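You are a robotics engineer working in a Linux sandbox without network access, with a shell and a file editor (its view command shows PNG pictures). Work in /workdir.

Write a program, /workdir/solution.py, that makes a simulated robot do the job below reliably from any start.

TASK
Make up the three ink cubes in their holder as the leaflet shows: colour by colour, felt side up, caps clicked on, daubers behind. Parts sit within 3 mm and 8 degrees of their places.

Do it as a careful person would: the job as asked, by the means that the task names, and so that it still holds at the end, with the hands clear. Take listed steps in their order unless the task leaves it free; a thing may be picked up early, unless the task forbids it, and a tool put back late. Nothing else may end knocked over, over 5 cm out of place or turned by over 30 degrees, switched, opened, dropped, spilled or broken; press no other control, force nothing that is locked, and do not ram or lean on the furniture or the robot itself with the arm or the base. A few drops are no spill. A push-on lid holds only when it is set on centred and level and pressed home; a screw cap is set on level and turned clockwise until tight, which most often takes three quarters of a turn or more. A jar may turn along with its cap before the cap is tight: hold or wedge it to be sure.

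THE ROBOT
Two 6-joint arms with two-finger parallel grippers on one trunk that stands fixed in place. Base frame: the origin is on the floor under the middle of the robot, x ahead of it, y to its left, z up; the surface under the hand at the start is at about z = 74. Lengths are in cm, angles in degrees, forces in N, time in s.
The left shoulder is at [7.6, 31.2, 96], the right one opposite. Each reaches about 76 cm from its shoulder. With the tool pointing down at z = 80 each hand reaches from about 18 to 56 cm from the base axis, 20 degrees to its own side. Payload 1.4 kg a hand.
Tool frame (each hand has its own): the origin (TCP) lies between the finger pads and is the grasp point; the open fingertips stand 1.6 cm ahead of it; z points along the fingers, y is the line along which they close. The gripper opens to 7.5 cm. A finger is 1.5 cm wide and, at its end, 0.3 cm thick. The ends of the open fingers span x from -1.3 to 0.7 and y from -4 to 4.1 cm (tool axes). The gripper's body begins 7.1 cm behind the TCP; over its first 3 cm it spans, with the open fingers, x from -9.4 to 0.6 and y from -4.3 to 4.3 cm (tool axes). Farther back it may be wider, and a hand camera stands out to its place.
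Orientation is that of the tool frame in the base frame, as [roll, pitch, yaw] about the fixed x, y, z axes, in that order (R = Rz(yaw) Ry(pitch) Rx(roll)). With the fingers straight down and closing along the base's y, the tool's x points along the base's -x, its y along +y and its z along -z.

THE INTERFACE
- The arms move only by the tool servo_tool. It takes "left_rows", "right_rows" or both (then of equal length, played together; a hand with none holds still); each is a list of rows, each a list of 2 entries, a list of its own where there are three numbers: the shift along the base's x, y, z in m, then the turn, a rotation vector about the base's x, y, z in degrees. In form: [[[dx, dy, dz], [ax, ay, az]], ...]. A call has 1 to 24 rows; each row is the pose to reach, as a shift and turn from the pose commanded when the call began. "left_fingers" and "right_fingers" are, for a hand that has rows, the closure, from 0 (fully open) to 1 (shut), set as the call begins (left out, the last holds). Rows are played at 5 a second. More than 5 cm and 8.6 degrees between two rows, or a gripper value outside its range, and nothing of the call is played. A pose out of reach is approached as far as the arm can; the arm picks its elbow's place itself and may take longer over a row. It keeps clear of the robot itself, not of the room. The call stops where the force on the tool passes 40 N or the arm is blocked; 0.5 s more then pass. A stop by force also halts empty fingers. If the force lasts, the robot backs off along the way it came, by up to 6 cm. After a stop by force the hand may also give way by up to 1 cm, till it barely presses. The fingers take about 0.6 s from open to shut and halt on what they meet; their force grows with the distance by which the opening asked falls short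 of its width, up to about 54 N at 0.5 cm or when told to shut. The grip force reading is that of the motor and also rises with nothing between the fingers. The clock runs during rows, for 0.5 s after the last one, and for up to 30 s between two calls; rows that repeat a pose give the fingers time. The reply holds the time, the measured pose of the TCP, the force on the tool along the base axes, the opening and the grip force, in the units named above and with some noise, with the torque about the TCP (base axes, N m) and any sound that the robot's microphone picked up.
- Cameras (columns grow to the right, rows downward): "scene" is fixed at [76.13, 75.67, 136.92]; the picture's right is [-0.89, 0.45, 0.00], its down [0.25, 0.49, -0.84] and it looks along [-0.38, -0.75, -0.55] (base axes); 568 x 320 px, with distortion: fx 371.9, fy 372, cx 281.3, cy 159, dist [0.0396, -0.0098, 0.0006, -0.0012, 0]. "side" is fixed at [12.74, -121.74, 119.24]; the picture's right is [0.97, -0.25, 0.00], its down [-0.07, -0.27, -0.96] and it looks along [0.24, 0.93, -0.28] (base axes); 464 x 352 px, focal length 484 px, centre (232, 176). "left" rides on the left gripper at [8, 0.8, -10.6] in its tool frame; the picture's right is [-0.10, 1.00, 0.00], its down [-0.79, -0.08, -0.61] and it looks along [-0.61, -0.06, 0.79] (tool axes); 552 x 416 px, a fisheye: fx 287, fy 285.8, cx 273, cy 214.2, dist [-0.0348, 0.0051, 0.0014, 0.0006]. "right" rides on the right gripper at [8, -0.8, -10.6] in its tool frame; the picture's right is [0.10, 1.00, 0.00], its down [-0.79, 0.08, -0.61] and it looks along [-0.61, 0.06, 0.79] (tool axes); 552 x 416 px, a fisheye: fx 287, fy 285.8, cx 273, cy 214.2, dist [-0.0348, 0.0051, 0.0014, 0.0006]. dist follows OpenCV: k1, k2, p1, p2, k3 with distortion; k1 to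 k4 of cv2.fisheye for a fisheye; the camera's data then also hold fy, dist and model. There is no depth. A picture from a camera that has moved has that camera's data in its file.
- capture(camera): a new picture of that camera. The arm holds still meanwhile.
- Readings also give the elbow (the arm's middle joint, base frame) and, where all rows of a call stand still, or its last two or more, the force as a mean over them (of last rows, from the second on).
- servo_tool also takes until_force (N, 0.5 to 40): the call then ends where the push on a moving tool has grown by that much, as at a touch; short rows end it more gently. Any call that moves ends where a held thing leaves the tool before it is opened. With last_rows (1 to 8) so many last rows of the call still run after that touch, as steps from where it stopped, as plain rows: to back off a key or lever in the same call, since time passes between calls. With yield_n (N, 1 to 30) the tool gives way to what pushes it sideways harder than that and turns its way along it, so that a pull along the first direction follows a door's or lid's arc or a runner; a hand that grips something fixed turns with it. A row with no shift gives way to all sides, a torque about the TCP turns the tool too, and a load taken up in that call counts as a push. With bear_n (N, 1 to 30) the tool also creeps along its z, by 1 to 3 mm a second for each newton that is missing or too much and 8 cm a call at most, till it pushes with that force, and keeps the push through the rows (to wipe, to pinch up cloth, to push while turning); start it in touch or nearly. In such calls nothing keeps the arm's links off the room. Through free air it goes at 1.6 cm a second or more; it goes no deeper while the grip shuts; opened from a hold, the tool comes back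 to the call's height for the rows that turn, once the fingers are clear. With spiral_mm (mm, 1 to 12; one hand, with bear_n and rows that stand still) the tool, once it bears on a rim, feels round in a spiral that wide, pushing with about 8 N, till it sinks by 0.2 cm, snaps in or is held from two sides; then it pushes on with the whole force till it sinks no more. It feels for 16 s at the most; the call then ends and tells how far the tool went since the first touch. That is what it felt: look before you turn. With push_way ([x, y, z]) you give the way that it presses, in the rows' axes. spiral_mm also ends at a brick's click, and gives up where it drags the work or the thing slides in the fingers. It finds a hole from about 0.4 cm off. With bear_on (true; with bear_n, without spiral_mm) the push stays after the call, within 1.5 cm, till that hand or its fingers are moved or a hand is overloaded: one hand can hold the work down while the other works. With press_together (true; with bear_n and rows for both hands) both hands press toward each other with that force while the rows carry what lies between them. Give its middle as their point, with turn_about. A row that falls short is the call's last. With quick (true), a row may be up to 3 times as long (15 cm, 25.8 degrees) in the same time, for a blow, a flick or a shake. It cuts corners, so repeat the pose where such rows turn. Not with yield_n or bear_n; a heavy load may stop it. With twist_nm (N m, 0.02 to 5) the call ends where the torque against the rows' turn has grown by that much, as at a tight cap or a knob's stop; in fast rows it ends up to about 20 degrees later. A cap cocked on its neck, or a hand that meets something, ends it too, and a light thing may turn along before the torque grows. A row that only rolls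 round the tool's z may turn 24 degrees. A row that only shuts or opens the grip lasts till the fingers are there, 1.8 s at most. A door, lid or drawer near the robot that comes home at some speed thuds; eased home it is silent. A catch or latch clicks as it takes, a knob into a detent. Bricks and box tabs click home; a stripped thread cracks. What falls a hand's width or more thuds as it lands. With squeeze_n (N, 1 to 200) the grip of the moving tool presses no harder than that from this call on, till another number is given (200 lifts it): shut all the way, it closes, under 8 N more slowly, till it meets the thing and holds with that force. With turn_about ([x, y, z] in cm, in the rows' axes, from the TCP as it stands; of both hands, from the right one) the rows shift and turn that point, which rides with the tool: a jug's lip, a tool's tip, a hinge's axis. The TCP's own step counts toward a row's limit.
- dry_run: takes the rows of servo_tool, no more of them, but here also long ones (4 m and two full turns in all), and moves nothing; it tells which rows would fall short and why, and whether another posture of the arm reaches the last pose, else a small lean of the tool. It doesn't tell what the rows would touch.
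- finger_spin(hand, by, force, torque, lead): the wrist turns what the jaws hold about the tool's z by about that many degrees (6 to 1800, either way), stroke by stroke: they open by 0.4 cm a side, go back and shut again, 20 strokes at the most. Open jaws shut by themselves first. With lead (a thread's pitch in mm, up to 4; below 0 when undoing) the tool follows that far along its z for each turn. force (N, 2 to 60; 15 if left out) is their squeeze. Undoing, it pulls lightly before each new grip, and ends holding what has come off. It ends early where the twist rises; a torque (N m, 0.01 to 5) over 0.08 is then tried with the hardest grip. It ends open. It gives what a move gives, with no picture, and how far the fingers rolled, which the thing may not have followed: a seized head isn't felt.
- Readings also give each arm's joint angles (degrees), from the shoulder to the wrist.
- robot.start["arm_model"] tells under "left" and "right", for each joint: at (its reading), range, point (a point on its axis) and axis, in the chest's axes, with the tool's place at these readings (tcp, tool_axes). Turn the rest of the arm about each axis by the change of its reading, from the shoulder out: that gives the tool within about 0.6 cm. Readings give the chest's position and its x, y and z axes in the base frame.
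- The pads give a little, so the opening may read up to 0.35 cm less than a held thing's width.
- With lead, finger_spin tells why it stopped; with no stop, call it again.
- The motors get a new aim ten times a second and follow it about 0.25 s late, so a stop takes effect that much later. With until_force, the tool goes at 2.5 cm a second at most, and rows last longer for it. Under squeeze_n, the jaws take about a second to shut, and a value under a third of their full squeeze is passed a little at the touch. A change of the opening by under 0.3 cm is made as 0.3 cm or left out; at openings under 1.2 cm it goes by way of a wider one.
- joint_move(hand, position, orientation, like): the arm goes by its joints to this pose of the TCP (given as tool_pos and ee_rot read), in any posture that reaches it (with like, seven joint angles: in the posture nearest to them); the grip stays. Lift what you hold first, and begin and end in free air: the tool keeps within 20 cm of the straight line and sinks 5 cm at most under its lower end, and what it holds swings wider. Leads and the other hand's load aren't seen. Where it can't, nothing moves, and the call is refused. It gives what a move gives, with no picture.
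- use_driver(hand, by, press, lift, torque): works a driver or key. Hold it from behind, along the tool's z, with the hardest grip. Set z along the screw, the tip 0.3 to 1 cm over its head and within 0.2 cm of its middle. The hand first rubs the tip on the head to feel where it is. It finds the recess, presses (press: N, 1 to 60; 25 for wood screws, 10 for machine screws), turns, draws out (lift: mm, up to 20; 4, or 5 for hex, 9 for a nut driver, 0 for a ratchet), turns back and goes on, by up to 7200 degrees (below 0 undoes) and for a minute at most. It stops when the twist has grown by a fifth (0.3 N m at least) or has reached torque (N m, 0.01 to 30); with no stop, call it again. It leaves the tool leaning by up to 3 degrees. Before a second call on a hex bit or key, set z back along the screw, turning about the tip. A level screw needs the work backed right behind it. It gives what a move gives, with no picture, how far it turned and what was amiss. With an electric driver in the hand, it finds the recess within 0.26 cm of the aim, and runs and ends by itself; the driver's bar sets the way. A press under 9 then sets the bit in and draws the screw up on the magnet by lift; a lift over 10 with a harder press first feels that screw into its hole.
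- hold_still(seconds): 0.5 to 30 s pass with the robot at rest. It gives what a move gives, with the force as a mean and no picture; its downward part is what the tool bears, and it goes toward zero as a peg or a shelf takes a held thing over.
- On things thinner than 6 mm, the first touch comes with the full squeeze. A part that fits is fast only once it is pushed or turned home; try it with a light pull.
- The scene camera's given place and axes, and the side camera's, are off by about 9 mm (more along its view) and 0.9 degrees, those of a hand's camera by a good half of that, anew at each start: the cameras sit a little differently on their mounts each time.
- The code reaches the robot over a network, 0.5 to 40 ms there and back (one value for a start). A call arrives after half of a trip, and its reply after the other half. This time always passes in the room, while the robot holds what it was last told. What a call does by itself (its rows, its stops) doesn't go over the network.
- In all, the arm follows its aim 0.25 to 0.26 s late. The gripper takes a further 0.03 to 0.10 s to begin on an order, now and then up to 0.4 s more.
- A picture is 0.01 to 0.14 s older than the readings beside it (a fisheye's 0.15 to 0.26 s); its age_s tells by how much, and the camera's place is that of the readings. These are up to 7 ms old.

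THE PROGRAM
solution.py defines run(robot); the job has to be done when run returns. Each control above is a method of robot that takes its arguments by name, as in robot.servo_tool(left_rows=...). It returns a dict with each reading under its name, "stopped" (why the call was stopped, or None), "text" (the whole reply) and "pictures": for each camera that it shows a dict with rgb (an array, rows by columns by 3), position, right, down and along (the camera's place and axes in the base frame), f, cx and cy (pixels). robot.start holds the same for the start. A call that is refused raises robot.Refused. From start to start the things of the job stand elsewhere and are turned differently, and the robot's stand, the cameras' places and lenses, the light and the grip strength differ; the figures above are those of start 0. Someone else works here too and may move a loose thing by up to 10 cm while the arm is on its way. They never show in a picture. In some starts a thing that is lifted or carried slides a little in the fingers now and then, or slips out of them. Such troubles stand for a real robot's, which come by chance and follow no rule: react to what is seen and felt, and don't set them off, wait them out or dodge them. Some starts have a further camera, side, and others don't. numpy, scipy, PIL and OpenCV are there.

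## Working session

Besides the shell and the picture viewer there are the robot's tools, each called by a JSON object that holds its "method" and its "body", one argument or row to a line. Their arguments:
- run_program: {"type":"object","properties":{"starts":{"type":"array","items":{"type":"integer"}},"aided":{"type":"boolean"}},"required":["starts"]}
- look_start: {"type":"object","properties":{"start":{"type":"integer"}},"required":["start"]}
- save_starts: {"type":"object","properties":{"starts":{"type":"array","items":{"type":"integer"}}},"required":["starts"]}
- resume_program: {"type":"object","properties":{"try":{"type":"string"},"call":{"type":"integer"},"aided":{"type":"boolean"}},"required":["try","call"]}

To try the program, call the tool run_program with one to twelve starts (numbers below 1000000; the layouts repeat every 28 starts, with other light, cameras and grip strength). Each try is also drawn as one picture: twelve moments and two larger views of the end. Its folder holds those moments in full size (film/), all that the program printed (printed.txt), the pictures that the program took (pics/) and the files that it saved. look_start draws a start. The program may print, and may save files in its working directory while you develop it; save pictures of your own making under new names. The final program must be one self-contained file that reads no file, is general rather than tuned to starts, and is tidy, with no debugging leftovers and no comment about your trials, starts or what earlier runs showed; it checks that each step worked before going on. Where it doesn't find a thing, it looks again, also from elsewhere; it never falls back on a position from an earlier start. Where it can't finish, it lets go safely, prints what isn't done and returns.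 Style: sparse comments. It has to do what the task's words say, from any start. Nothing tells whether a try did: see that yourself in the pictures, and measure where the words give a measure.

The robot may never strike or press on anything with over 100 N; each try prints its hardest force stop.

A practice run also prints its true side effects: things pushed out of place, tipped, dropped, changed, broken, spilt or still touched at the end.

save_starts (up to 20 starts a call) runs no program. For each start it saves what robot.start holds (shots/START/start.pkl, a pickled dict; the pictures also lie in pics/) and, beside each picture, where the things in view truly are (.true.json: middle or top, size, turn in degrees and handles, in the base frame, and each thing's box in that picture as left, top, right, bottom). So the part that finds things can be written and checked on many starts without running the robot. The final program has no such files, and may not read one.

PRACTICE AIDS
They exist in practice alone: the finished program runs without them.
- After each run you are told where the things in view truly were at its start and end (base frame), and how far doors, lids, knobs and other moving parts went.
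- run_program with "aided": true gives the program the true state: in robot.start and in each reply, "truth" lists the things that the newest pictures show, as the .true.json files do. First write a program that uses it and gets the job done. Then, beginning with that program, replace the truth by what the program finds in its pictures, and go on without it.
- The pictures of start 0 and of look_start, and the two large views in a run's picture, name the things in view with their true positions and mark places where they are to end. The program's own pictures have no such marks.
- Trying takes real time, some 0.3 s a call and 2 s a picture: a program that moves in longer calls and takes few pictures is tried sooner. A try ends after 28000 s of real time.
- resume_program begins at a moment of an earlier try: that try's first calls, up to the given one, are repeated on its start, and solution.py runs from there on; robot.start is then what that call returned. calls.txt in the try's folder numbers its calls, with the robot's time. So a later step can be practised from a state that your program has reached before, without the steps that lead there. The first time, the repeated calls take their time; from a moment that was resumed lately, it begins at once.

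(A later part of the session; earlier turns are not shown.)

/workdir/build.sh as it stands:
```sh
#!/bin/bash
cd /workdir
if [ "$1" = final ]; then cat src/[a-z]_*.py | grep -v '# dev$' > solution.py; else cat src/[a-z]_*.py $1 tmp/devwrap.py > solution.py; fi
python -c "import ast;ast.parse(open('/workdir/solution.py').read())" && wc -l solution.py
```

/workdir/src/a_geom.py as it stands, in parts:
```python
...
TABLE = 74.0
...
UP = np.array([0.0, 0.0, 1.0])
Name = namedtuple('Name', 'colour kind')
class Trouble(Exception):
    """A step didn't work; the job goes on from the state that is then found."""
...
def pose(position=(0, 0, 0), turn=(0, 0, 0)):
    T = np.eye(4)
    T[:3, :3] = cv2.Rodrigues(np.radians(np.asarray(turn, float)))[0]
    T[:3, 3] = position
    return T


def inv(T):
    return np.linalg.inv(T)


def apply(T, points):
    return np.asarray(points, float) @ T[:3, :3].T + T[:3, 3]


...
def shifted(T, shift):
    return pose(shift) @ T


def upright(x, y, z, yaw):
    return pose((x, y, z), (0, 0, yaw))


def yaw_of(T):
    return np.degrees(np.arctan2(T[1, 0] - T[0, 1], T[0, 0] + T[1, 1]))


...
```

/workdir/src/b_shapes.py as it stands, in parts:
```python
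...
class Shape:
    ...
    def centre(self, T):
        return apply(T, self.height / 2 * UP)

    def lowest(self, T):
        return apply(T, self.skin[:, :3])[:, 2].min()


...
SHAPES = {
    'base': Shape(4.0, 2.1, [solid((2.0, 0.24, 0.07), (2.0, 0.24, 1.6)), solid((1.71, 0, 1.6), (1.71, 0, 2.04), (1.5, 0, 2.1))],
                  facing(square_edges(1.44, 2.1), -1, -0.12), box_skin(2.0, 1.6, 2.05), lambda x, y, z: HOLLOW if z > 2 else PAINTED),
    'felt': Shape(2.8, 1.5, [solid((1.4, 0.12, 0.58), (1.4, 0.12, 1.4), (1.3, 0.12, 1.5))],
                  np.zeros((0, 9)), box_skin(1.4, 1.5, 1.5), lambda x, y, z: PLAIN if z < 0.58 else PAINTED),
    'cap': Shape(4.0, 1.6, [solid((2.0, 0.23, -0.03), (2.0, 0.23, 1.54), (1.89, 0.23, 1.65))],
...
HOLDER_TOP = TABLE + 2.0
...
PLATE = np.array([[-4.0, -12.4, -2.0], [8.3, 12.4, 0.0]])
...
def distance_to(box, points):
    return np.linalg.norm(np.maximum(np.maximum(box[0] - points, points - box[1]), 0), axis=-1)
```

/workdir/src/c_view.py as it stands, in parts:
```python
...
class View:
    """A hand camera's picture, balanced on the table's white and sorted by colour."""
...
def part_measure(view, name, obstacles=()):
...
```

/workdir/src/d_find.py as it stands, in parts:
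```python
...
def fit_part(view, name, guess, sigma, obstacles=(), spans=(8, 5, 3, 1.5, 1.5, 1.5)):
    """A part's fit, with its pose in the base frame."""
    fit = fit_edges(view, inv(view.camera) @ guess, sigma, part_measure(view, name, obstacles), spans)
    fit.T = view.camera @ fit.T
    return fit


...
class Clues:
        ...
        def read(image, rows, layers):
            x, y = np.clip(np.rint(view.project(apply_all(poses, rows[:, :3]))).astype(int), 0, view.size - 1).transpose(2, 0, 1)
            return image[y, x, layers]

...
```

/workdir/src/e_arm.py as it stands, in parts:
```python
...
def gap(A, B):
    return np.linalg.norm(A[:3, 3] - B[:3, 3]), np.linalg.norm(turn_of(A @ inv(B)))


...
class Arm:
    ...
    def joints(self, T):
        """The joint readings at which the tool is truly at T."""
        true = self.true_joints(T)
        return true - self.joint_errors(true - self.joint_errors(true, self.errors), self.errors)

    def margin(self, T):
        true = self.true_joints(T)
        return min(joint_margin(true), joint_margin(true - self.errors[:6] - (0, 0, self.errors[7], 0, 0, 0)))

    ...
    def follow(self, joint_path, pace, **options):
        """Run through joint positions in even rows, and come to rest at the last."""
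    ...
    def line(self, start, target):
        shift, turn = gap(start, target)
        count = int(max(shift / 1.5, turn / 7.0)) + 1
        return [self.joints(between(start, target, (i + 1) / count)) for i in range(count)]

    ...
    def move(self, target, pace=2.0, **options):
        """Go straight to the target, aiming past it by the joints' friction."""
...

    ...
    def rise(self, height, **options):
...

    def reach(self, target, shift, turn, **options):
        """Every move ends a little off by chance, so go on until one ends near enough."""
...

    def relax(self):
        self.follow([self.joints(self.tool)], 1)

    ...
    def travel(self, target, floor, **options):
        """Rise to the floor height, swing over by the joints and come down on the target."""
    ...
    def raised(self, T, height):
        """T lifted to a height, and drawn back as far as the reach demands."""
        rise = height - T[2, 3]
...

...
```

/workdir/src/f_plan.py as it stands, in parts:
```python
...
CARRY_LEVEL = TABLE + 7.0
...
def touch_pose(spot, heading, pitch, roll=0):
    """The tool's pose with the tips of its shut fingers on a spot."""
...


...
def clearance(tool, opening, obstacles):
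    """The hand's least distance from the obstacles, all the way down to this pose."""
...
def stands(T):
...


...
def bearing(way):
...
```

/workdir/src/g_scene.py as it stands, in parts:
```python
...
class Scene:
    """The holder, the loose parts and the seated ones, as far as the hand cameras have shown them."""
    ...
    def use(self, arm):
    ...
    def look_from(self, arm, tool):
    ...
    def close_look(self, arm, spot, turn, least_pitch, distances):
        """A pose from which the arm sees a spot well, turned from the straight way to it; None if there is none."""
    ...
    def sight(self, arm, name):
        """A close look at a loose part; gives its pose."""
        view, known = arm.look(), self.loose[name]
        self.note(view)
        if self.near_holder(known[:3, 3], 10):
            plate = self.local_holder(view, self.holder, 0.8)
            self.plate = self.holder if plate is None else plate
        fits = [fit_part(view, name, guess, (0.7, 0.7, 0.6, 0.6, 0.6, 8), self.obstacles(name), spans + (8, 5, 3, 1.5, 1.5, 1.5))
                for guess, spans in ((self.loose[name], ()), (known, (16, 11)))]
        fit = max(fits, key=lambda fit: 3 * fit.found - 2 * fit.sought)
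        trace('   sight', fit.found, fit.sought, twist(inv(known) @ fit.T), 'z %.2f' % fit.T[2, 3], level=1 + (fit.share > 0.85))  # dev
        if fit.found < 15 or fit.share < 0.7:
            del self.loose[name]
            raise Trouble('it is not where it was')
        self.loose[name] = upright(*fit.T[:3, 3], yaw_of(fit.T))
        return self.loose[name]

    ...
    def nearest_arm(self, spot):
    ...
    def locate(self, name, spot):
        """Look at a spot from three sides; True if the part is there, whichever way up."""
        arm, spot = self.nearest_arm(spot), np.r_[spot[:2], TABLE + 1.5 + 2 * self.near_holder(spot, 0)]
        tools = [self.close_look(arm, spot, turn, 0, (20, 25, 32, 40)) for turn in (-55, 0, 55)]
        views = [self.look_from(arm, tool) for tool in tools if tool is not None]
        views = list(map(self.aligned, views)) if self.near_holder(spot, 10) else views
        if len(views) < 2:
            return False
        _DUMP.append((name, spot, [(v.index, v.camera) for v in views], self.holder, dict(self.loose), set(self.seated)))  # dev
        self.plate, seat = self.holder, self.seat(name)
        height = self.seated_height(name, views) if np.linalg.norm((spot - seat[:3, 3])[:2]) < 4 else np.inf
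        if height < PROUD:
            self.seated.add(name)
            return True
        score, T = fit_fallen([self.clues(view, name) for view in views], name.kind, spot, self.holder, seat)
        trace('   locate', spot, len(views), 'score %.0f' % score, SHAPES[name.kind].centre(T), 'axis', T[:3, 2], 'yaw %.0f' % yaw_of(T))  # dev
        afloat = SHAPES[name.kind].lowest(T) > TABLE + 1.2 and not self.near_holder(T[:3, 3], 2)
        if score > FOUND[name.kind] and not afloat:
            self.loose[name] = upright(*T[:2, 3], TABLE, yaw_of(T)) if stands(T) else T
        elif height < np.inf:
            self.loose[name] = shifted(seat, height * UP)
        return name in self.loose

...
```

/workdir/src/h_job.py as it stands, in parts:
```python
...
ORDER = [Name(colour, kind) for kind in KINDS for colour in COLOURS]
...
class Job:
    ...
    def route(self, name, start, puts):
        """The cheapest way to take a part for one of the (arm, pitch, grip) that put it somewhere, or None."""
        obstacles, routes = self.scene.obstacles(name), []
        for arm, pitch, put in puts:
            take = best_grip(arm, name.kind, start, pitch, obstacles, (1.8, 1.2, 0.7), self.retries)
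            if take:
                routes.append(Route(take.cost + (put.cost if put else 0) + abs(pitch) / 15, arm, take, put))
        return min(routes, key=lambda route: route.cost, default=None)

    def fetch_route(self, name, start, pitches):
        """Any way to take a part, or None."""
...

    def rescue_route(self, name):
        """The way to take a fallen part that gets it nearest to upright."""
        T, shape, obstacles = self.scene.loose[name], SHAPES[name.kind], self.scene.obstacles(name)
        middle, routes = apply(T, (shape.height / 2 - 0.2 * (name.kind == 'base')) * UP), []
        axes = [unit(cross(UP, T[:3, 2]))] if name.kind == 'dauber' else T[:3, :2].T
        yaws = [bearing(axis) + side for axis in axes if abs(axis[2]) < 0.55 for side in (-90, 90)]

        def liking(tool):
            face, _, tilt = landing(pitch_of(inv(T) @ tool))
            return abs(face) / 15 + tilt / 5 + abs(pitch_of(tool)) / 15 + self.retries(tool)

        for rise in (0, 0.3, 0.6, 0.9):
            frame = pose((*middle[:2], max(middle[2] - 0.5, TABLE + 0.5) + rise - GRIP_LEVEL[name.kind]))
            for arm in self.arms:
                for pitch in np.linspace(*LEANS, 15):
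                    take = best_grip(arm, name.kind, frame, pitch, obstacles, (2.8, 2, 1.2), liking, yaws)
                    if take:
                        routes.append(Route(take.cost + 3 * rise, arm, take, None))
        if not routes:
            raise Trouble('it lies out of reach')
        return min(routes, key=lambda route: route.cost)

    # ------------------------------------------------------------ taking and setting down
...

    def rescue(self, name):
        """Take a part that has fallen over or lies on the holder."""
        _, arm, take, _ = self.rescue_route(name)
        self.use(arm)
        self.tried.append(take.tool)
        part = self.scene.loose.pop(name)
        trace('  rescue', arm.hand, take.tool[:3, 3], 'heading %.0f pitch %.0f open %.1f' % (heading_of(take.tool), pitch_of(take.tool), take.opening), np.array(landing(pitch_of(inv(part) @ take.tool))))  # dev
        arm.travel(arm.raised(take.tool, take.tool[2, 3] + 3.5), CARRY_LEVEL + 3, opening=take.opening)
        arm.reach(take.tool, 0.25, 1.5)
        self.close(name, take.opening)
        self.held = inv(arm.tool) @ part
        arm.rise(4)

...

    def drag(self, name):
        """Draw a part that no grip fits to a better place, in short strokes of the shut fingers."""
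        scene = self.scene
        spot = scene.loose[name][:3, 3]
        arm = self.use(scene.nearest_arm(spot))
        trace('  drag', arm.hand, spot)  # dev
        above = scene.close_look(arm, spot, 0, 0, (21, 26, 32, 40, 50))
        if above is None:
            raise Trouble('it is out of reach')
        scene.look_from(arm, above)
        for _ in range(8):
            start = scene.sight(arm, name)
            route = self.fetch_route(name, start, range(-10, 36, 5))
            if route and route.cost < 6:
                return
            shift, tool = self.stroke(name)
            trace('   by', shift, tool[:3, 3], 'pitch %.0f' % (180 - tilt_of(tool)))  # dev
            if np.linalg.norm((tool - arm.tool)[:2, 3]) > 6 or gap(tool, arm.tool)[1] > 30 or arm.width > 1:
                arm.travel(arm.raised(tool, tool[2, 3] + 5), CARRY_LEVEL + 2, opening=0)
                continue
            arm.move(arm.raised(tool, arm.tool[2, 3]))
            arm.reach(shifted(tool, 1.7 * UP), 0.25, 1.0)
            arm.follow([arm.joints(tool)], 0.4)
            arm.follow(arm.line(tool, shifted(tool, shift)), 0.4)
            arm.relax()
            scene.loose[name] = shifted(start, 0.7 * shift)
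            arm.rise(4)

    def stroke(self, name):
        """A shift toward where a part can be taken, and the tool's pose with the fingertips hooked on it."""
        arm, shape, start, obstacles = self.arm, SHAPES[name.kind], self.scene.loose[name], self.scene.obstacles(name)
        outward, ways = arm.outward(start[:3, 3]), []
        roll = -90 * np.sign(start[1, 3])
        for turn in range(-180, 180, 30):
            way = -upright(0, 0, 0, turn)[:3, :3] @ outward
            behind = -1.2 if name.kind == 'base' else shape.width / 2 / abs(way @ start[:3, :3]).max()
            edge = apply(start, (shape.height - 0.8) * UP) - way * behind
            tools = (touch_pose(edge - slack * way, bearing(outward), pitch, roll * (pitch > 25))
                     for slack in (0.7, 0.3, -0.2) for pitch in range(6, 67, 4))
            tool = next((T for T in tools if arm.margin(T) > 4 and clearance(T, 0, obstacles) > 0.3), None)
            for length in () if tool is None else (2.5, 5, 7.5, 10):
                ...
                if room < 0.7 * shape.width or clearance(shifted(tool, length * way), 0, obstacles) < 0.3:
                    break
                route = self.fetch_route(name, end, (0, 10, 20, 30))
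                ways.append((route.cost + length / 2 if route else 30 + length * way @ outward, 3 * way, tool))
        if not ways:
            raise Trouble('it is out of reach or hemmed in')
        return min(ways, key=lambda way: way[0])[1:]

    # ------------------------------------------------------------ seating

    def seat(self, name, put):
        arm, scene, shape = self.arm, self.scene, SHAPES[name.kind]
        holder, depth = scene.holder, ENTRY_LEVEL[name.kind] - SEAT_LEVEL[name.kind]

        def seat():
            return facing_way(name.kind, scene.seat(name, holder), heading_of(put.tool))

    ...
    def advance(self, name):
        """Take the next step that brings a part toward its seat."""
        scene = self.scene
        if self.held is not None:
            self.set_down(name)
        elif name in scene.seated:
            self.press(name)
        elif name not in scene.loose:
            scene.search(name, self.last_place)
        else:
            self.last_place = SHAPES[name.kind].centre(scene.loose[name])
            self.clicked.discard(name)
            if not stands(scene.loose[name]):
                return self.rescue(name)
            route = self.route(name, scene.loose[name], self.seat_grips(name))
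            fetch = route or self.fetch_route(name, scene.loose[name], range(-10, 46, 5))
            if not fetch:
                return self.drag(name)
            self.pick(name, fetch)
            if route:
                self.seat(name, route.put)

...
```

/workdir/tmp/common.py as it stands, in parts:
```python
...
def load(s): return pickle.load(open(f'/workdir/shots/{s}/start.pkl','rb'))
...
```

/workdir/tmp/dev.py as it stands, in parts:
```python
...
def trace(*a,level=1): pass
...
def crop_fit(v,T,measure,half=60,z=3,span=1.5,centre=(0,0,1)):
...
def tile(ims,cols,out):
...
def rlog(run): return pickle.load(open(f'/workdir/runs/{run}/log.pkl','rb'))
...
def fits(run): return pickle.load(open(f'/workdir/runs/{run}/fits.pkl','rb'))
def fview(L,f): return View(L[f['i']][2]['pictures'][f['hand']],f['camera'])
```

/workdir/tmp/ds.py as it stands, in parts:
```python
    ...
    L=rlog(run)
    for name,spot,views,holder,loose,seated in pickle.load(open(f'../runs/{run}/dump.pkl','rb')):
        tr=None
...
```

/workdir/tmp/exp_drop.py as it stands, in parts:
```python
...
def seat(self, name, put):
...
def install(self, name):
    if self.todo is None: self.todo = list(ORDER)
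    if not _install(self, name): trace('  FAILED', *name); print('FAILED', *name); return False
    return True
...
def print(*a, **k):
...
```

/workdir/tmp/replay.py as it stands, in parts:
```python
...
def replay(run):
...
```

View /workdir/tmp/a.png

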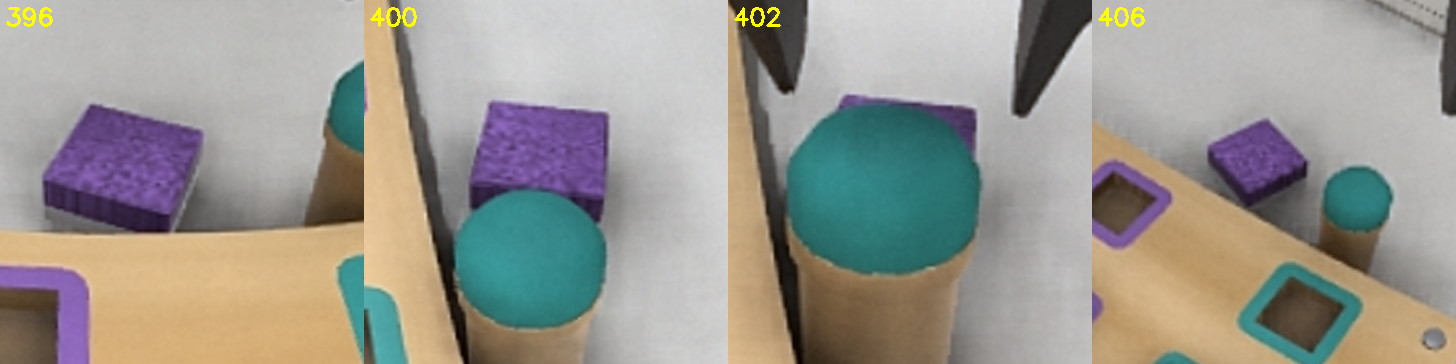

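```bash
cd /workdir; python - <<'E'
p='src/g_scene.py'; s=open(p).read()
s=s.replace('''        """A close look at a loose part; gives its pose."""''','''        """A close look at a loose part; gives its pose, which stays as it was if other things hide it."""''')
s=s.replace("""        if fit.found < 15 or fit.share < 0.7:
            del self.loose[name]
            raise Trouble('it is not where it was')
        self.loose[name] = upright(*fit.T[:3, 3], yaw_of(fit.T))
""","""        if fit.sought >= 20 and fit.share < 0.7:
            del self.loose[name]
            raise Trouble('it is not where it was')
        self.loose[name] = upright(*fit.T[:3, 3], yaw_of(fit.T)) if fit.sought >= 20 else known
""")
open(p,'w').write(s)
p='src/h_job.py'; s=open(p).read()
s=s.replace('''    def rescue_route(self, name):
        """The way to take a fallen part that gets it nearest to upright."""
        T, shape, obstacles = self.scene.loose[name], SHAPES[name.kind], self.scene.obstacles(name)
''','''    def rescue_route(self, name, T):
        """The way to take a fallen part that gets it nearest to upright, or None."""
        shape, obstacles = SHAPES[name.kind], self.scene.obstacles(name)
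''')
s=s.replace("""        if not routes:
            raise Trouble('it lies out of reach')
        return min(routes, key=lambda route: route.cost)
""","""        return min(routes, key=lambda route: route.cost, default=None)
""")
s=s.replace('''    def rescue(self, name):
        """Take a part that has fallen over or lies on the holder."""
        _, arm, take, _ = self.rescue_route(name)
        self.use(arm)
''','''    def rescue(self, name, route):
        """Take a part that has fallen over or lies on the holder."""
        arm, take = self.use(route.arm), route.take
''')
a=s.index("    def drag(self, name):"); b=s.index("    # ------------------------------------------------------------ seating")
s=s[:a]+'''    def drag(self, name):
        """Draw a part that no grip fits to a better place, in short strokes of the shut fingers."""
        scene = self.scene
        spot = scene.loose[name][:3, 3]
        arm = self.use(scene.nearest_arm(spot))
        trace('  drag', arm.hand, spot)  # dev
        above = scene.close_look(arm, spot, 0, 0, (21, 26, 32, 40, 50))
        if above is None:
            raise Trouble('it is out of reach')
        scene.look_from(arm, above)
        for _ in range(8):
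            start = scene.sight(arm, name)
            route = self.fetch_route(name, start, range(-10, 36, 5))
            if route and route.cost < 6:
                return
            way, tool = self.stroke(name)
            if np.linalg.norm((tool - arm.tool)[:2, 3]) > 6 or gap(tool, arm.tool)[1] > 30 or arm.width > 1:
                arm.travel(arm.raised(tool, tool[2, 3] + 5), CARRY_LEVEL + 2, opening=0)
            else:
                arm.move(arm.raised(tool, arm.tool[2, 3]))
                arm.draw(tool, 3 * way)
                scene.loose[name] = shifted(start, 2.1 * way)

    def nudge(self, name):
        """Give a fallen part that no grip fits one stroke; it may roll, so it has to be found again."""
        arm = self.use(self.scene.nearest_arm(self.last_place))
        way, tool = self.stroke(name)
        del self.scene.loose[name]
        arm.travel(arm.raised(tool, tool[2, 3] + 5), CARRY_LEVEL + 2, opening=0)
        arm.draw(tool, 4.5 * way)
        self.last_place = self.last_place + 3 * way

    def stroke(self, name):
        """A way toward where a part can be taken, and the tool's pose with the fingertips hooked on it."""
        arm, shape, start, obstacles = self.arm, SHAPES[name.kind], self.scene.loose[name], self.scene.obstacles(name)
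        middle, standing, ways = shape.centre(start), stands(start), []
        outward, roll = arm.outward(middle), -90 * np.sign(middle[1])
        for turn in range(-180, 180, 30):
            way = -upright(0, 0, 0, turn)[:3, :3] @ outward
            behind = 1 / (2 * abs(way @ start[:3, :3]) / (shape.width, shape.width, shape.height)).max()
            edge = middle + (middle[2] - shape.lowest(start) - 0.8) * UP - way * (-1.2 if standing and name.kind == 'base' else behind)
            tools = (touch_pose(edge - slack * way, bearing(outward), pitch, roll * (pitch > 25))
                     for slack in ((0.7, 0.3, -0.2) if standing else (1.1, 0.7)) for pitch in range(6, 67, 4))
            tool = next((T for T in tools if arm.margin(T) > 4 and clearance(T, 0, obstacles) > 0.3), None)
            for length in () if tool is None else (2.5, 5, 7.5, 10):
                end = shifted(start, length * way)
                room = min(distance_to(box, apply(inv(T), (*shape.centre(end)[:2], TABLE + 1))) for T, box in obstacles)
                if room < 0.7 * shape.width or clearance(shifted(tool, length * way), 0, obstacles) < 0.3:
                    break
                route = self.fetch_route(name, end, (0, 10, 20, 30)) if standing else self.rescue_route(name, end)
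                ways.append((route.cost + length / 2 if route else 60 + length * way @ outward, way, tool))
        if not ways:
            raise Trouble('it is out of reach or hemmed in')
        trace('   by', *min(ways, key=lambda way: way[0])[:2])  # dev
        return min(ways, key=lambda way: way[0])[1:]

'''+s[b:]
s=s.replace("""            if not stands(scene.loose[name]):
                return self.rescue(name)
""","""            if not stands(scene.loose[name]):
                route = self.rescue_route(name, scene.loose[name])
                return self.rescue(name, route) if route else self.nudge(name)
""")
open(p,'w').write(s)
p='src/e_arm.py'; s=open(p).read()
s=s.replace('''    def relax(self):
''','''    def draw(self, tool, shift):
        """Come down on a pose, draw the fingers along, and lift them again."""
        self.reach(shifted(tool, 1.7 * UP), 0.25, 1.0)
        self.follow([self.joints(tool)], 0.4)
        self.follow(self.line(tool, shifted(tool, shift)), 0.4)
        self.relax()
        self.rise(4)

    def relax(self):
''')
open(p,'w').write(s)
E
cat > tmp/cov.py <<'E'
# which lying daubers can be taken, or nudged
from dev import *
import time
L=rlog('029_start14')
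class R:
    start=L[0][2]
job=Job(R()); sc=job.scene; sc.holder=sc.plate=upright(46.8,-5,HOLDER_TOP,0)
sc.seated={n for n in ORDER if n.kind!='dauber'}; name=Name('purple','dauber')
for x,y in ((58,-10),(60,-10.8),(62,0),(65,-20),(68,1.8),(72,0),(40,-5),(38,0),(22,0),(19,20),(47,-20),(47,10)):
    out=[]; t0=time.process_time()
    for yaw in range(0,360,45):
        T=upright(x,y,TABLE+1.05,yaw)@pose(turn=(0,90,0))@pose((0,0,-2.4)); sc.loose={name:T}
        r=job.rescue_route(name,T)
        if r: out.append('%4.0f'%r.cost); continue
        job.arm=sc.nearest_arm(T[:3,3])
        try: w,tool=job.stroke(name); out.append('n%03d'%(bearing(w)%360))
        except Trouble: out.append('  --')
    print((x,y),' '.join(out),'%.0fs'%(time.process_time()-t0))
E
cd tmp; time python cov.py
```

```text
(58, -10)    9   11   14   14    9    8   10   14 1s
(60, -10.8)    9    9 n229 n289    9    5 n229 n259 7s
(62, 0) n001   11 n058    6 n001    8 n271   11 2s
(65, -20)    9   10 n189   12    6    5 n189   16 4s
(68, 1.8) n125 n245 n177 n155 n095 n245 n185 n155 15s
(72, 0)   --   --   --   --   --   --   --   -- 1s
(40, -5)    7    9    9    7    5    7    9    9 1s
(38, 0)    7    7    5    5    5    5    5    7 1s
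(22, 0)    6    5    9    7    7    7    9    5 1s
(19, 20)    5   --   --   --    7   --   --   -- 1s
(47, -20)   11   11    7    9   10    8    5    9 1s
(47, 10)   11   10    5    8   10    9    7   11 1s
real	0m36.961s
user	0m36.256s
sys	0m0.238s
```

```bash
cd /workdir; sed -i 's/if self.todo is None: self.todo = list(ORDER)/if self.todo is None: self.todo = ORDER[9:] + [ORDER[i] for i in _dice.permutation(9)[:2]]/' tmp/exp_drop.py; sed -i 's/^DOUBT = .*/DOUBT = 0.1/' tmp/exp_drop.py; ./build.sh tmp/exp_drop.py
```

```text
1865 solution.py
```

{"method": "run_program", "body": {
  "starts": [4,25,14,21,8,24],
  "aided": true
}}

```text
start 4: the program ran to its end; ended at 1256 s after 654 calls; force stops 0; side effects: none; picture: runs/030_start4/film.png
truly, at the start (base frame, cm): orange cube base middle [31.4, 3.0, 75.0], turned -74.0 degrees; orange felt insert middle [62.3, -20.0, 74.7], turned -44.0 degrees; orange ink dauber middle [51.7, 31.2, 76.4], turned -70.0 degrees; purple cube base middle [30.9, 25.9, 75.0], turned 85.0 degrees; purple felt insert middle [57.8, -2.4, 74.7], turned 159.0 degrees; purple ink dauber middle [48.0, -31.7, 76.4], turned -58.0 degrees; teal cube base middle [60.7, 17.1, 75.0], turned -36.0 degrees; teal felt insert middle [43.8, -23.4, 74.7], turned 105.0 degrees; teal ink dauber middle [56.2, -7.2, 76.4], turned -113.0 degrees; orange cube cap middle [51.8, 22.1, 74.8], turned -91.0 degrees; purple cube cap middle [48.9, -17.7, 74.8], turned -78.0 degrees; teal cube cap middle [63.7, 30.3, 74.8], turned -109.0 degrees
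truly, at the end (base frame, cm): orange cube base middle [46.8, 7.4, 76.3], turned 0.0 degrees; orange felt insert middle [46.8, 7.4, 77.4], turned -90.0 degrees; orange ink dauber middle [51.7, 31.2, 76.4], turned -70.0 degrees; purple cube base middle [46.8, 0.0, 76.3], turned 90.0 degrees; purple felt insert middle [46.8, 0.0, 77.4], turned 90.0 degrees; purple ink dauber middle [49.9, -7.7, 77.1], turned 4.0 degrees; teal cube base middle [46.8, -7.5, 76.3], turned -90.0 degrees; teal felt insert middle [46.8, -7.5, 77.4], turned 90.0 degrees; teal ink dauber middle [53.9, -8.0, 77.0], turned 71.0 degrees; orange cube cap middle [46.8, 7.4, 77.7], turned -90.0 degrees; purple cube cap middle [46.8, 0.0, 77.7], turned -90.0 degrees; teal cube cap middle [46.8, -7.5, 77.7], turned -90.0 degrees
FAILED purple dauber
calls 655 pics 158 cpu 85

start 25: the program ran to its end; ended at 1832 s after 912 calls; force stops 0; side effects: none; picture: runs/030_start25/film.png
truly, at the start (base frame, cm): orange cube base middle [29.4, 4.4, 75.0], turned -152.0 degrees; orange felt insert middle [59.1, -9.0, 74.7], turned -77.0 degrees; orange ink dauber middle [46.1, 15.7, 76.4], turned -124.0 degrees; purple cube base middle [47.9, 34.9, 75.0], turned 161.0 degrees; purple felt insert middle [60.7, 0.7, 74.7], turned -168.0 degrees; purple ink dauber middle [31.4, -20.3, 76.4], turned -69.0 degrees; teal cube base middle [36.4, -4.7, 75.0], turned 177.0 degrees; teal felt insert middle [66.9, -15.9, 74.7], turned 170.0 degrees; teal ink dauber middle [49.4, -23.2, 76.4], turned -64.0 degrees; orange cube cap middle [52.3, 22.7, 74.8], turned -76.0 degrees; purple cube cap middle [39.1, -16.6, 74.8], turned 70.0 degrees; teal cube cap middle [61.8, 18.5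, 74.8], turned 97.0 degrees
truly, at the end (base frame, cm): orange cube base middle [46.8, 7.5, 76.3], turned -90.0 degrees; orange felt insert middle [46.8, 7.4, 77.4], turned -90.0 degrees; orange ink dauber middle [52.6, 7.5, 77.7], turned -88.0 degrees; purple cube base middle [46.8, 0.0, 76.3], turned 180.0 degrees; purple felt insert middle [46.8, 0.0, 77.4], turned -90.0 degrees; purple ink dauber middle [52.6, 0.0, 77.7], turned 78.0 degrees; teal cube base middle [46.8, -7.5, 76.3], turned 180.0 degrees; teal felt insert middle [46.9, -7.5, 77.4], turned 180.0 degrees; teal ink dauber middle [52.6, -7.5, 77.7], turned -96.0 degrees; orange cube cap middle [46.8, 7.5, 77.7], turned -90.0 degrees; purple cube cap middle [46.8, 0.0, 77.7], turned 90.0 degrees; teal cube cap middle [46.8, -7.5, 77.7], turned 0.0 degrees
calls 913 pics 203 cpu 86

start 14: the program ran to its end; ended at 1475 s after 764 calls; force stops 0; side effects: none; picture: runs/030_start14/film.png
truly, at the start (base frame, cm): orange cube base middle [30.3, -27.3, 75.0], turned 36.0 degrees; orange felt insert middle [50.6, -31.7, 74.7], turned 27.0 degrees; orange ink dauber middle [42.0, 16.0, 76.4], turned -88.0 degrees; purple cube base middle [32.5, -11.3, 75.0], turned 164.0 degrees; purple felt insert middle [60.2, 27.1, 74.7], turned 170.0 degrees; purple ink dauber middle [31.0, -20.0, 76.4], turned -48.0 degrees; teal cube base middle [29.1, 15.4, 75.0], turned 60.0 degrees; teal felt insert middle [61.0, -12.3, 74.7], turned 39.0 degrees; teal ink dauber middle [52.4, -25.7, 76.4], turned -74.0 degrees; orange cube cap middle [50.8, 23.6, 74.8], turned -90.0 degrees; purple cube cap middle [43.1, -25.4, 74.8], turned -77.0 degrees; teal cube cap middle [53.5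, 16.2, 74.8], turned -104.0 degrees
truly, at the end (base frame, cm): orange cube base middle [46.8, 2.5, 76.3], turned 0.0 degrees; orange felt insert middle [46.8, 2.5, 77.4], turned 0.0 degrees; orange ink dauber middle [52.6, 2.5, 77.7], turned -93.0 degrees; purple cube base middle [46.8, -5.0, 76.3], turned 90.0 degrees; purple felt insert middle [46.8, -5.0, 77.4], turned 180.0 degrees; purple ink dauber middle [52.6, -5.1, 77.7], turned -162.0 degrees; teal cube base middle [46.8, -12.5, 76.3], turned 0.0 degrees; teal felt insert middle [46.9, -12.5, 77.4], turned 0.0 degrees; teal ink dauber middle [52.6, -12.5, 77.7], turned 175.0 degrees; orange cube cap middle [46.8, 2.5, 77.7], turned -90.0 degrees; purple cube cap middle [46.8, -5.0, 77.7], turned -90.0 degrees; teal cube cap middle [46.8, -12.5, 77.7], turned 90.0 degrees
calls 765 pics 174 cpu 78

start 21: the program ran to its end; ended at 2652 s after 1393 calls; force stops 0; side effects: none; picture: runs/030_start21/film.png
truly, at the start (base frame, cm): orange cube base middle [76.4, -28.7, 75.0], turned 116.0 degrees; orange felt insert middle [24.1, -22.4, 74.7], turned 150.0 degrees; orange ink dauber middle [52.9, 10.4, 76.4], turned -101.0 degrees; purple cube base middle [39.2, 0.7, 75.0], turned 75.0 degrees; purple felt insert middle [39.5, 19.0, 74.7], turned 18.0 degrees; purple ink dauber middle [41.9, -36.1, 76.4], turned -128.0 degrees; teal cube base middle [61.4, 29.0, 75.0], turned -172.0 degrees; teal felt insert middle [59.4, 1.7, 74.7], turned -167.0 degrees; teal ink dauber middle [65.2, -17.0, 76.4], turned -116.0 degrees; orange cube cap middle [33.5, 16.9, 74.8], turned 61.0 degrees; purple cube cap middle [42.6, -25.0, 74.8], turned -100.0 degrees; teal cube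 cap middle [58.5, 11.0, 74.8], turned -30.0 degrees
truly, at the end (base frame, cm): orange cube base middle [46.8, 2.4, 76.3], turned 90.0 degrees; orange felt insert middle [46.8, 2.4, 77.4], turned 90.0 degrees; orange ink dauber middle [52.6, 2.5, 77.7], turned 58.0 degrees; purple cube base middle [46.8, -5.0, 76.3], turned 90.0 degrees; purple felt insert middle [46.8, -5.0, 77.4], turned -90.0 degrees; purple ink dauber middle [52.6, -5.0, 77.7], turned -115.0 degrees; teal cube base middle [46.8, -12.5, 76.3], turned 0.0 degrees; teal felt insert middle [46.9, -12.5, 77.4], turned -180.0 degrees; teal ink dauber middle [52.6, -12.6, 77.7], turned 99.0 degrees; orange cube cap middle [46.8, 2.4, 77.7], turned 90.0 degrees; purple cube cap middle [46.8, -5.0, 77.7], turned -90.0 degrees; teal cube cap middle [46.8, -12.5, 77.7], turned -90.0 degrees
calls 1394 pics 284 cpu 111

start 8: the program ran to its end; ended at 534 s after 279 calls; force stops 0; side effects: none; picture: runs/030_start8/film.png
truly, at the start (base frame, cm): orange cube base middle [47.8, -39.4, 75.0], turned -4.0 degrees; orange felt insert middle [41.0, -3.9, 74.7], turned -165.0 degrees; orange ink dauber middle [53.2, 29.0, 76.4], turned -124.0 degrees; purple cube base middle [44.5, 20.6, 75.0], turned 49.0 degrees; purple felt insert middle [60.0, 1.8, 74.7], turned 153.0 degrees; purple ink dauber middle [35.3, -18.4, 76.4], turned 64.0 degrees; teal cube base middle [31.6, 22.4, 75.0], turned 90.0 degrees; teal felt insert middle [54.4, -17.4, 74.7], turned -94.0 degrees; teal ink dauber middle [61.9, -5.1, 76.4], turned -96.0 degrees; orange cube cap middle [39.7, 31.3, 74.8], turned 66.0 degrees; purple cube cap middle [41.7, -21.9, 74.8], turned -53.0 degrees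; teal cube cap middle [64.8, 21.3, 74.8], turned -118.0 degrees
truly, at the end (base frame, cm): orange cube base middle [46.8, 7.5, 76.4], turned 0.0 degrees; orange felt insert middle [41.0, -3.9, 74.7], turned -165.0 degrees; orange ink dauber middle [53.2, 29.0, 76.4], turned -124.0 degrees; purple cube base middle [46.8, 0.0, 76.4], turned 90.0 degrees; purple felt insert middle [60.0, 1.8, 74.7], turned 153.0 degrees; purple ink dauber middle [35.3, -18.4, 76.4], turned 64.0 degrees; teal cube base middle [46.8, -7.6, 76.4], turned 0.0 degrees; teal felt insert middle [54.4, -17.4, 74.7], turned -94.0 degrees; teal ink dauber middle [61.9, -5.1, 76.4], turned -96.0 degrees; orange cube cap middle [39.7, 31.3, 74.8], turned 66.0 degrees; purple cube cap middle [41.7, -21.9, 74.8], turned -53.0 degrees; teal cube cap middle [64.8, 21.3, 74.8], turned -118.0 degrees
FAILED orange base
calls 280 pics 78 cpu 53

start 24: the program ran to its end; ended at 904 s after 465 calls; force stops 0; side effects: none; picture: runs/030_start24/film.png
truly, at the start (base frame, cm): orange cube base middle [25.3, -12.6, 75.0], turned -16.0 degrees; orange felt insert middle [54.0, -31.1, 74.7], turned -154.0 degrees; orange ink dauber middle [53.1, 30.1, 76.4], turned 9.0 degrees; purple cube base middle [62.5, 9.2, 75.0], turned -83.0 degrees; purple felt insert middle [60.4, -4.3, 74.7], turned 56.0 degrees; purple ink dauber middle [37.0, -20.9, 76.4], turned 125.0 degrees; teal cube base middle [35.9, -9.3, 75.0], turned 125.0 degrees; teal felt insert middle [35.7, 10.0, 74.7], turned 96.0 degrees; teal ink dauber middle [52.0, -11.2, 76.4], turned -69.0 degrees; orange cube cap middle [39.5, 23.7, 74.8], turned -55.0 degrees; purple cube cap middle [52.5,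 -19.6, 74.8], turned 24.0 degrees; teal cube cap middle [64.0, 25.8, 74.8], turned -150.0 degrees
truly, at the end (base frame, cm): orange cube base middle [46.8, 12.5, 76.3], turned 90.0 degrees; orange felt insert middle [46.9, 12.4, 77.4], turned -90.0 degrees; orange ink dauber middle [53.1, 30.1, 76.4], turned 9.0 degrees; purple cube base middle [46.8, 4.9, 76.3], turned -90.0 degrees; purple felt insert middle [46.9, 5.0, 77.4], turned 0.0 degrees; purple ink dauber middle [37.0, -20.9, 76.4], turned 125.0 degrees; teal cube base middle [46.8, -2.5, 76.3], turned 90.0 degrees; teal felt insert middle [46.8, -2.5, 77.4], turned 0.0 degrees; teal ink dauber middle [48.4, -6.0, 77.1], turned -52.0 degrees; orange cube cap middle [46.8, 12.5, 77.7], turned 0.0 degrees; purple cube cap middle [46.8, 4.9, 77.7], turned 179.0 degrees; teal cube cap middle [46.8, -2.5, 77.7], turned 180.0 degrees
FAILED teal dauber
calls 466 pics 111 cpu 51
```

```bash
cd /workdir; for a in "4 teal.dauber" "8 orange.base" "24 teal.dauber"; do set -- $a; echo "== $a"; awk "/[0-9] $2\$/{f=1} f" runs/030_start$1/trace.txt | grep -v '^\.' | grep -v -E ' gap |TRUTH.*XX| fits ' | cut -c1-150 | head -48; done
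```

```text
== 4 teal.dauber
  513 teal dauber
  515   pick right [55.82 -7.68 78.26] heading -0 pitch 25 open 4.0 cost 3.0
  526   DROP holder [53.05 -5.25 80.59]
  530    strays [61.67 -1.11 81.08 10.88]
  540    locate [61.67 -1.11 75.50] 3 score 41 [63.47 -0.35 75.00] axis [-0.92 -0.38  0.00] yaw -158
  540    TRUTH ([63.3, -0.4, 75.1], -70.0, 88) True
  540    by 9.6530834877597 [-0.05 -1.00  0.00]
  551    strays [62.31 -4.42]
  560    locate [62.31 -4.42 75.50] 3 score 42 [64.17 -3.69 75.00] axis [-0.94 -0.35  0.00] yaw -159
  560    TRUTH ([64.0, -3.8, 75.1], 112.0, 88) True
  560    by 8.418653716680248 [-0.10 -1.00  0.00]
  570    strays [62.77 -7.61 77.90 -7.43 81.98 12.75]
  579    locate [62.77 -7.61 75.50] 3 score 40 [64.62 -6.94 75.00] axis [-0.95 -0.32  0.00] yaw -162
  579    TRUTH ([64.5, -7.0, 75.1], -58.0, 88) True
  579   rescue right [64.10 -7.12 76.67] heading 18 pitch 38 open 5.0 [  0.00 -38.00  13.86]
  584   set down right [ 51.77 -21.50  78.17] heading 115 pitch -38
  592    lowered [ 52.35 -22.12  74.54] tilt 14.6
  598    strays [ 53.56 -21.68  77.33  -6.14]
  604    locate [ 53.56 -21.68  75.50] 3 score 35 [ 52.33 -21.97  76.40] axis [0.00 0.00 1.00] yaw 2
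  604    TRUTH ([52.2, -22.1, 76.4], 104.0, 0) True
  604   pick right [ 52.10 -21.98  78.27] heading 2 pitch 15 open 4.0 cost 2.4
  612   seat right heading -0 margin 28 tip 2.49
  622    sunk [-0.15 -0.04  0.04  0.23  0.41  0.27]
  626    seated teal dauber 38 40 0.95 z 0.01 1.00
  626 purple dauber
  626   pick right [ 47.74 -31.57  78.26] heading -0 pitch 25 open 4.0 cost 3.0
  636   DROP holder [49.95 -4.21 81.05]
  640    strays [51.24 -9.11]
  651    locate [51.24 -9.11 77.50] 3 score 18 [50.03 -7.59 77.00] axis [ 0.11 -0.99  0.00] yaw -83
  651    TRUTH ([49.9, -7.7, 77.1], 4.0, 88) True
  651   TROUBLE it is out of reach or hemmed in
  651   TROUBLE it is out of reach or hemmed in
  651   TROUBLE it is out of reach or hemmed in
  651   TROUBLE it is out of reach or hemmed in
  651   TROUBLE it is out of reach or hemmed in
  651   TROUBLE it is out of reach or hemmed in
  651   TROUBLE it is out of reach or hemmed in
  651   TROUBLE it is out of reach or hemmed in
  651   FAILED purple dauber
== 8 orange.base
  202 orange base
  205   pick right [ 47.65 -39.97  76.64] heading -3 pitch 30 open 5.8 cost 4.2
  220   seat right heading 0 margin 16 tip 1.16
  232    sunk [-0.05  0.01  0.12  0.06  0.37  0.08]
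  236    seated orange base 34 53 0.64 z -0.00 1.00
  241    strays [ 47.20   7.35  80.65  -4.52  76.25 -19.77]
  252    seated orange base 12 26 0.44 z 0.01 1.00
  252    locate [47.20  7.35 77.50] 3 score 53 [46.89  7.72 75.90] axis [-0.08 -0.04  1.00] yaw 1
  252    TRUTH ([46.8, 7.5, 76.4], 0.0, 0) True
  252   drag left [46.97  7.75 74.00]
  256    sight 0 0 [ 0.00  0.00  0.00 -0.00 -0.00  0.00] z 74.00
  256   TROUBLE it is out of reach or hemmed in
  256   drag left [46.97  7.75 74.00]
  259    sight 0 0 [ 0.00  0.00  0.00 -0.00  0.00  0.00] z 74.00
  259   TROUBLE it is out of reach or hemmed in
  259   drag left [46.97  7.75 74.00]
  262    sight 0 0 [0.00 0.00 0.00 0.00 0.00 0.00] z 74.00
  262   TROUBLE it is out of reach or hemmed in
  262   drag left [46.97  7.75 74.00]
  265    sight 0 0 [-0.00 -0.00  0.00 -0.00 -0.00  0.00] z 74.00
  265   TROUBLE it is out of reach or hemmed in
  265   drag left [46.97  7.75 74.00]
  268    sight 0 0 [-0.00  0.00  0.00  0.00 -0.00 -0.00] z 74.00
  268   TROUBLE it is out of reach or hemmed in
  268   drag left [46.97  7.75 74.00]
  271    sight 0 0 [ 0.00 -0.00  0.00 -0.00 -0.00  0.00] z 74.00
  271   TROUBLE it is out of reach or hemmed in
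  271   drag left [46.97  7.75 74.00]
  274    sight 0 0 [-0.00  0.00  0.00 -0.00  0.00  0.00] z 74.00
  274   TROUBLE it is out of reach or hemmed in
  274   drag left [46.97  7.75 74.00]
  277    sight 0 0 [0.00 0.00 0.00 0.00 0.00 0.00] z 74.00
  277   TROUBLE it is out of reach or hemmed in
  277   FAILED orange base
== 24 teal.dauber
  432 teal dauber
  434   pick right [ 51.63 -11.80  78.27] heading 15 pitch 20 open 4.0 cost 2.7
  447   DROP seat [53.07 -2.16 78.99]
  451    strays [48.02 -6.43]
  462    locate [48.02 -6.43 77.50] 3 score 24 [48.66 -5.75 77.00] axis [-0.79 -0.61  0.00] yaw -143
  462    TRUTH ([48.4, -6.0, 77.1], -52.0, 88) True
  462   TROUBLE it is out of reach or hemmed in
  462   TROUBLE it is out of reach or hemmed in
  462   TROUBLE it is out of reach or hemmed in
  462   TROUBLE it is out of reach or hemmed in
  462   TROUBLE it is out of reach or hemmed in
  462   TROUBLE it is out of reach or hemmed in
  462   TROUBLE it is out of reach or hemmed in
  462   TROUBLE it is out of reach or hemmed in
  462   FAILED teal dauber
```

```bash
cd /workdir/tmp; cat > bds.py <<'E'
# collect views of bases at their seat (after release and from locate) into bds.pkl
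from dev import *
import replay
B=[]
D=pickle.load(open('ds.pkl','rb'))
for k,d in enumerate(D):
    if not d['truth'] or d['name'][1]!='base': continue
    sc=Scene([]); sc.holder=d['holder']; name=Name(*d['name']); S=sc.seat(name); t=d['truth']
    if np.linalg.norm((d['spot']-S[:3,3])[:2])>4: continue
    e=t['centre']-SHAPES['base'].centre(S); ins=t['tilt']<3 and abs(e[2])<.3 and np.linalg.norm(e)<.8
    B.append(dict(tag='ds%d'%k,name=tuple(name),holder=d['holder'],pics=d['pics'],ins=ins,t=t))
del D
import glob
for r in sorted(glob.glob('../runs/02[89]_*')+glob.glob('../runs/030_*')):
    run=r.split('/')[-1]; L=rlog(run)
    for name,spot,views,holder,loose,seated in pickle.load(open(r+'/dump.pkl','rb')):
        if name[1]!='base': continue
        sc=Scene([]); sc.holder=holder; S=sc.seat(Name(*name))
        if np.linalg.norm((spot-S[:3,3])[:2])>4: continue
        t=None
        for i in range(views[-1][0],0,-1):
            t=next((t for t in L[i][2].get('truth',[]) if t['name']==name[0]+' cube base'),None)
            if t: break
        e=t['centre']-SHAPES['base'].centre(S); ins=t['tilt']<3 and abs(e[2])<.3 and np.linalg.norm(e)<.8
        B.append(dict(tag=run+'_%d'%views[-1][0],name=name,holder=holder,pics=[(list(L[i][2]['pictures'].values())[0],c) for i,c in views],ins=ins,t=t))
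    if run.startswith('028'):
        F,job=replay.replay(run)
        for f in F:
            if f['by']=='seated_height' and f['args'][0][1]=='base' and f['width']<6:
                B.append(dict(tag=run+'_rel%d'%f['i'],name=f['args'][0],holder=job.scene.holder,pics=[(L[f['i']][2]['pictures'][f['hand']],f['camera'])],ins=True,t=None))
pickle.dump(B,open('bds.pkl','wb')); print(len(B),[(b['tag'],int(b['ins'])) for b in B])
E
time OMP_NUM_THREADS=1 python bds.py
```

```text
60 [('ds0', 0), ('ds3', 0), ('ds40', 0), ('ds42', 0), ('ds83', 0), ('ds87', 0), ('ds93', 0), ('ds122', 0), ('ds151', 0), ('ds153', 1), ('ds155', 1), ('ds157', 1), ('ds160', 0), ('ds162', 1), ('ds164', 1), ('ds166', 1), ('ds171', 1), ('ds172', 0), ('ds174', 1), ('ds175', 0), ('ds205', 1), ('ds207', 1), ('ds208', 0), ('ds210', 1), ('028_start21_213', 0), ('028_start21_rel111', 1), ('028_start21_rel169', 1), ('028_start3_rel75', 1), ('028_start3_rel98', 1), ('028_start3_rel158', 1), ('028_start5_104', 1), ('028_start5_rel90', 1), ('028_start5_rel128', 1), ('028_start5_rel151', 1), ('028_start6_rel84', 1), ('028_start6_rel110', 1), ('028_start6_rel141', 1), ('028_start7_rel90', 1), ('028_start7_rel198', 1), ('028_start7_rel225', 1), ('028_start9_rel84', 1), ('028_start9_rel113', 1), ('028_start9_rel139', 1), ('029_start14_301', 0), ('029_start17_115', 0), ('029_start17_177', 1), ('029_start17_266', 1), ('029_start17_296', 0), ('029_start25_95', 0), ('029_start25_288', 1), ('029_start4_86', 0), ('029_start4_148', 1), ('029_start4_178', 0), ('029_start4_262', 0), ('030_start14_97', 0), ('030_start21_116', 0), ('030_start21_272', 1), ('030_start4_86', 0), ('030_start8_144', 0), ('030_start8_252', 1)]
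real	4m23.786s
user	4m15.930s
sys	0m4.401s
```

```bash
cd /workdir/tmp; cat > bv.py <<'E'
from dev import *
B=pickle.load(open('bds.pkl','rb')); ims=[]
for b in B:
    if b['tag'] not in sys.argv[1:]: continue
    sc=Scene([]); sc.holder=b['holder']; name=Name(*b['name']); S=sc.seat(name)
    for p,c in b['pics']:
        v=View(p,c); fit=fit_part(v,name,S,(0.08,0.08,0.15,1,1,1),[(sc.holder,PLATE)],(1.5,)*4)
        ims.append(crop_fit(v,inv(v.camera)@fit.T,part_measure(v,name,[(sc.holder,PLATE)]),half=50,z=4))
tile(ims,4,'a.png')
E
python bv.py 030_start8_252 028_start5_rel90 028_start7_rel225 028_start3_rel98 ds172 ds93
```

```text
(no output)
```

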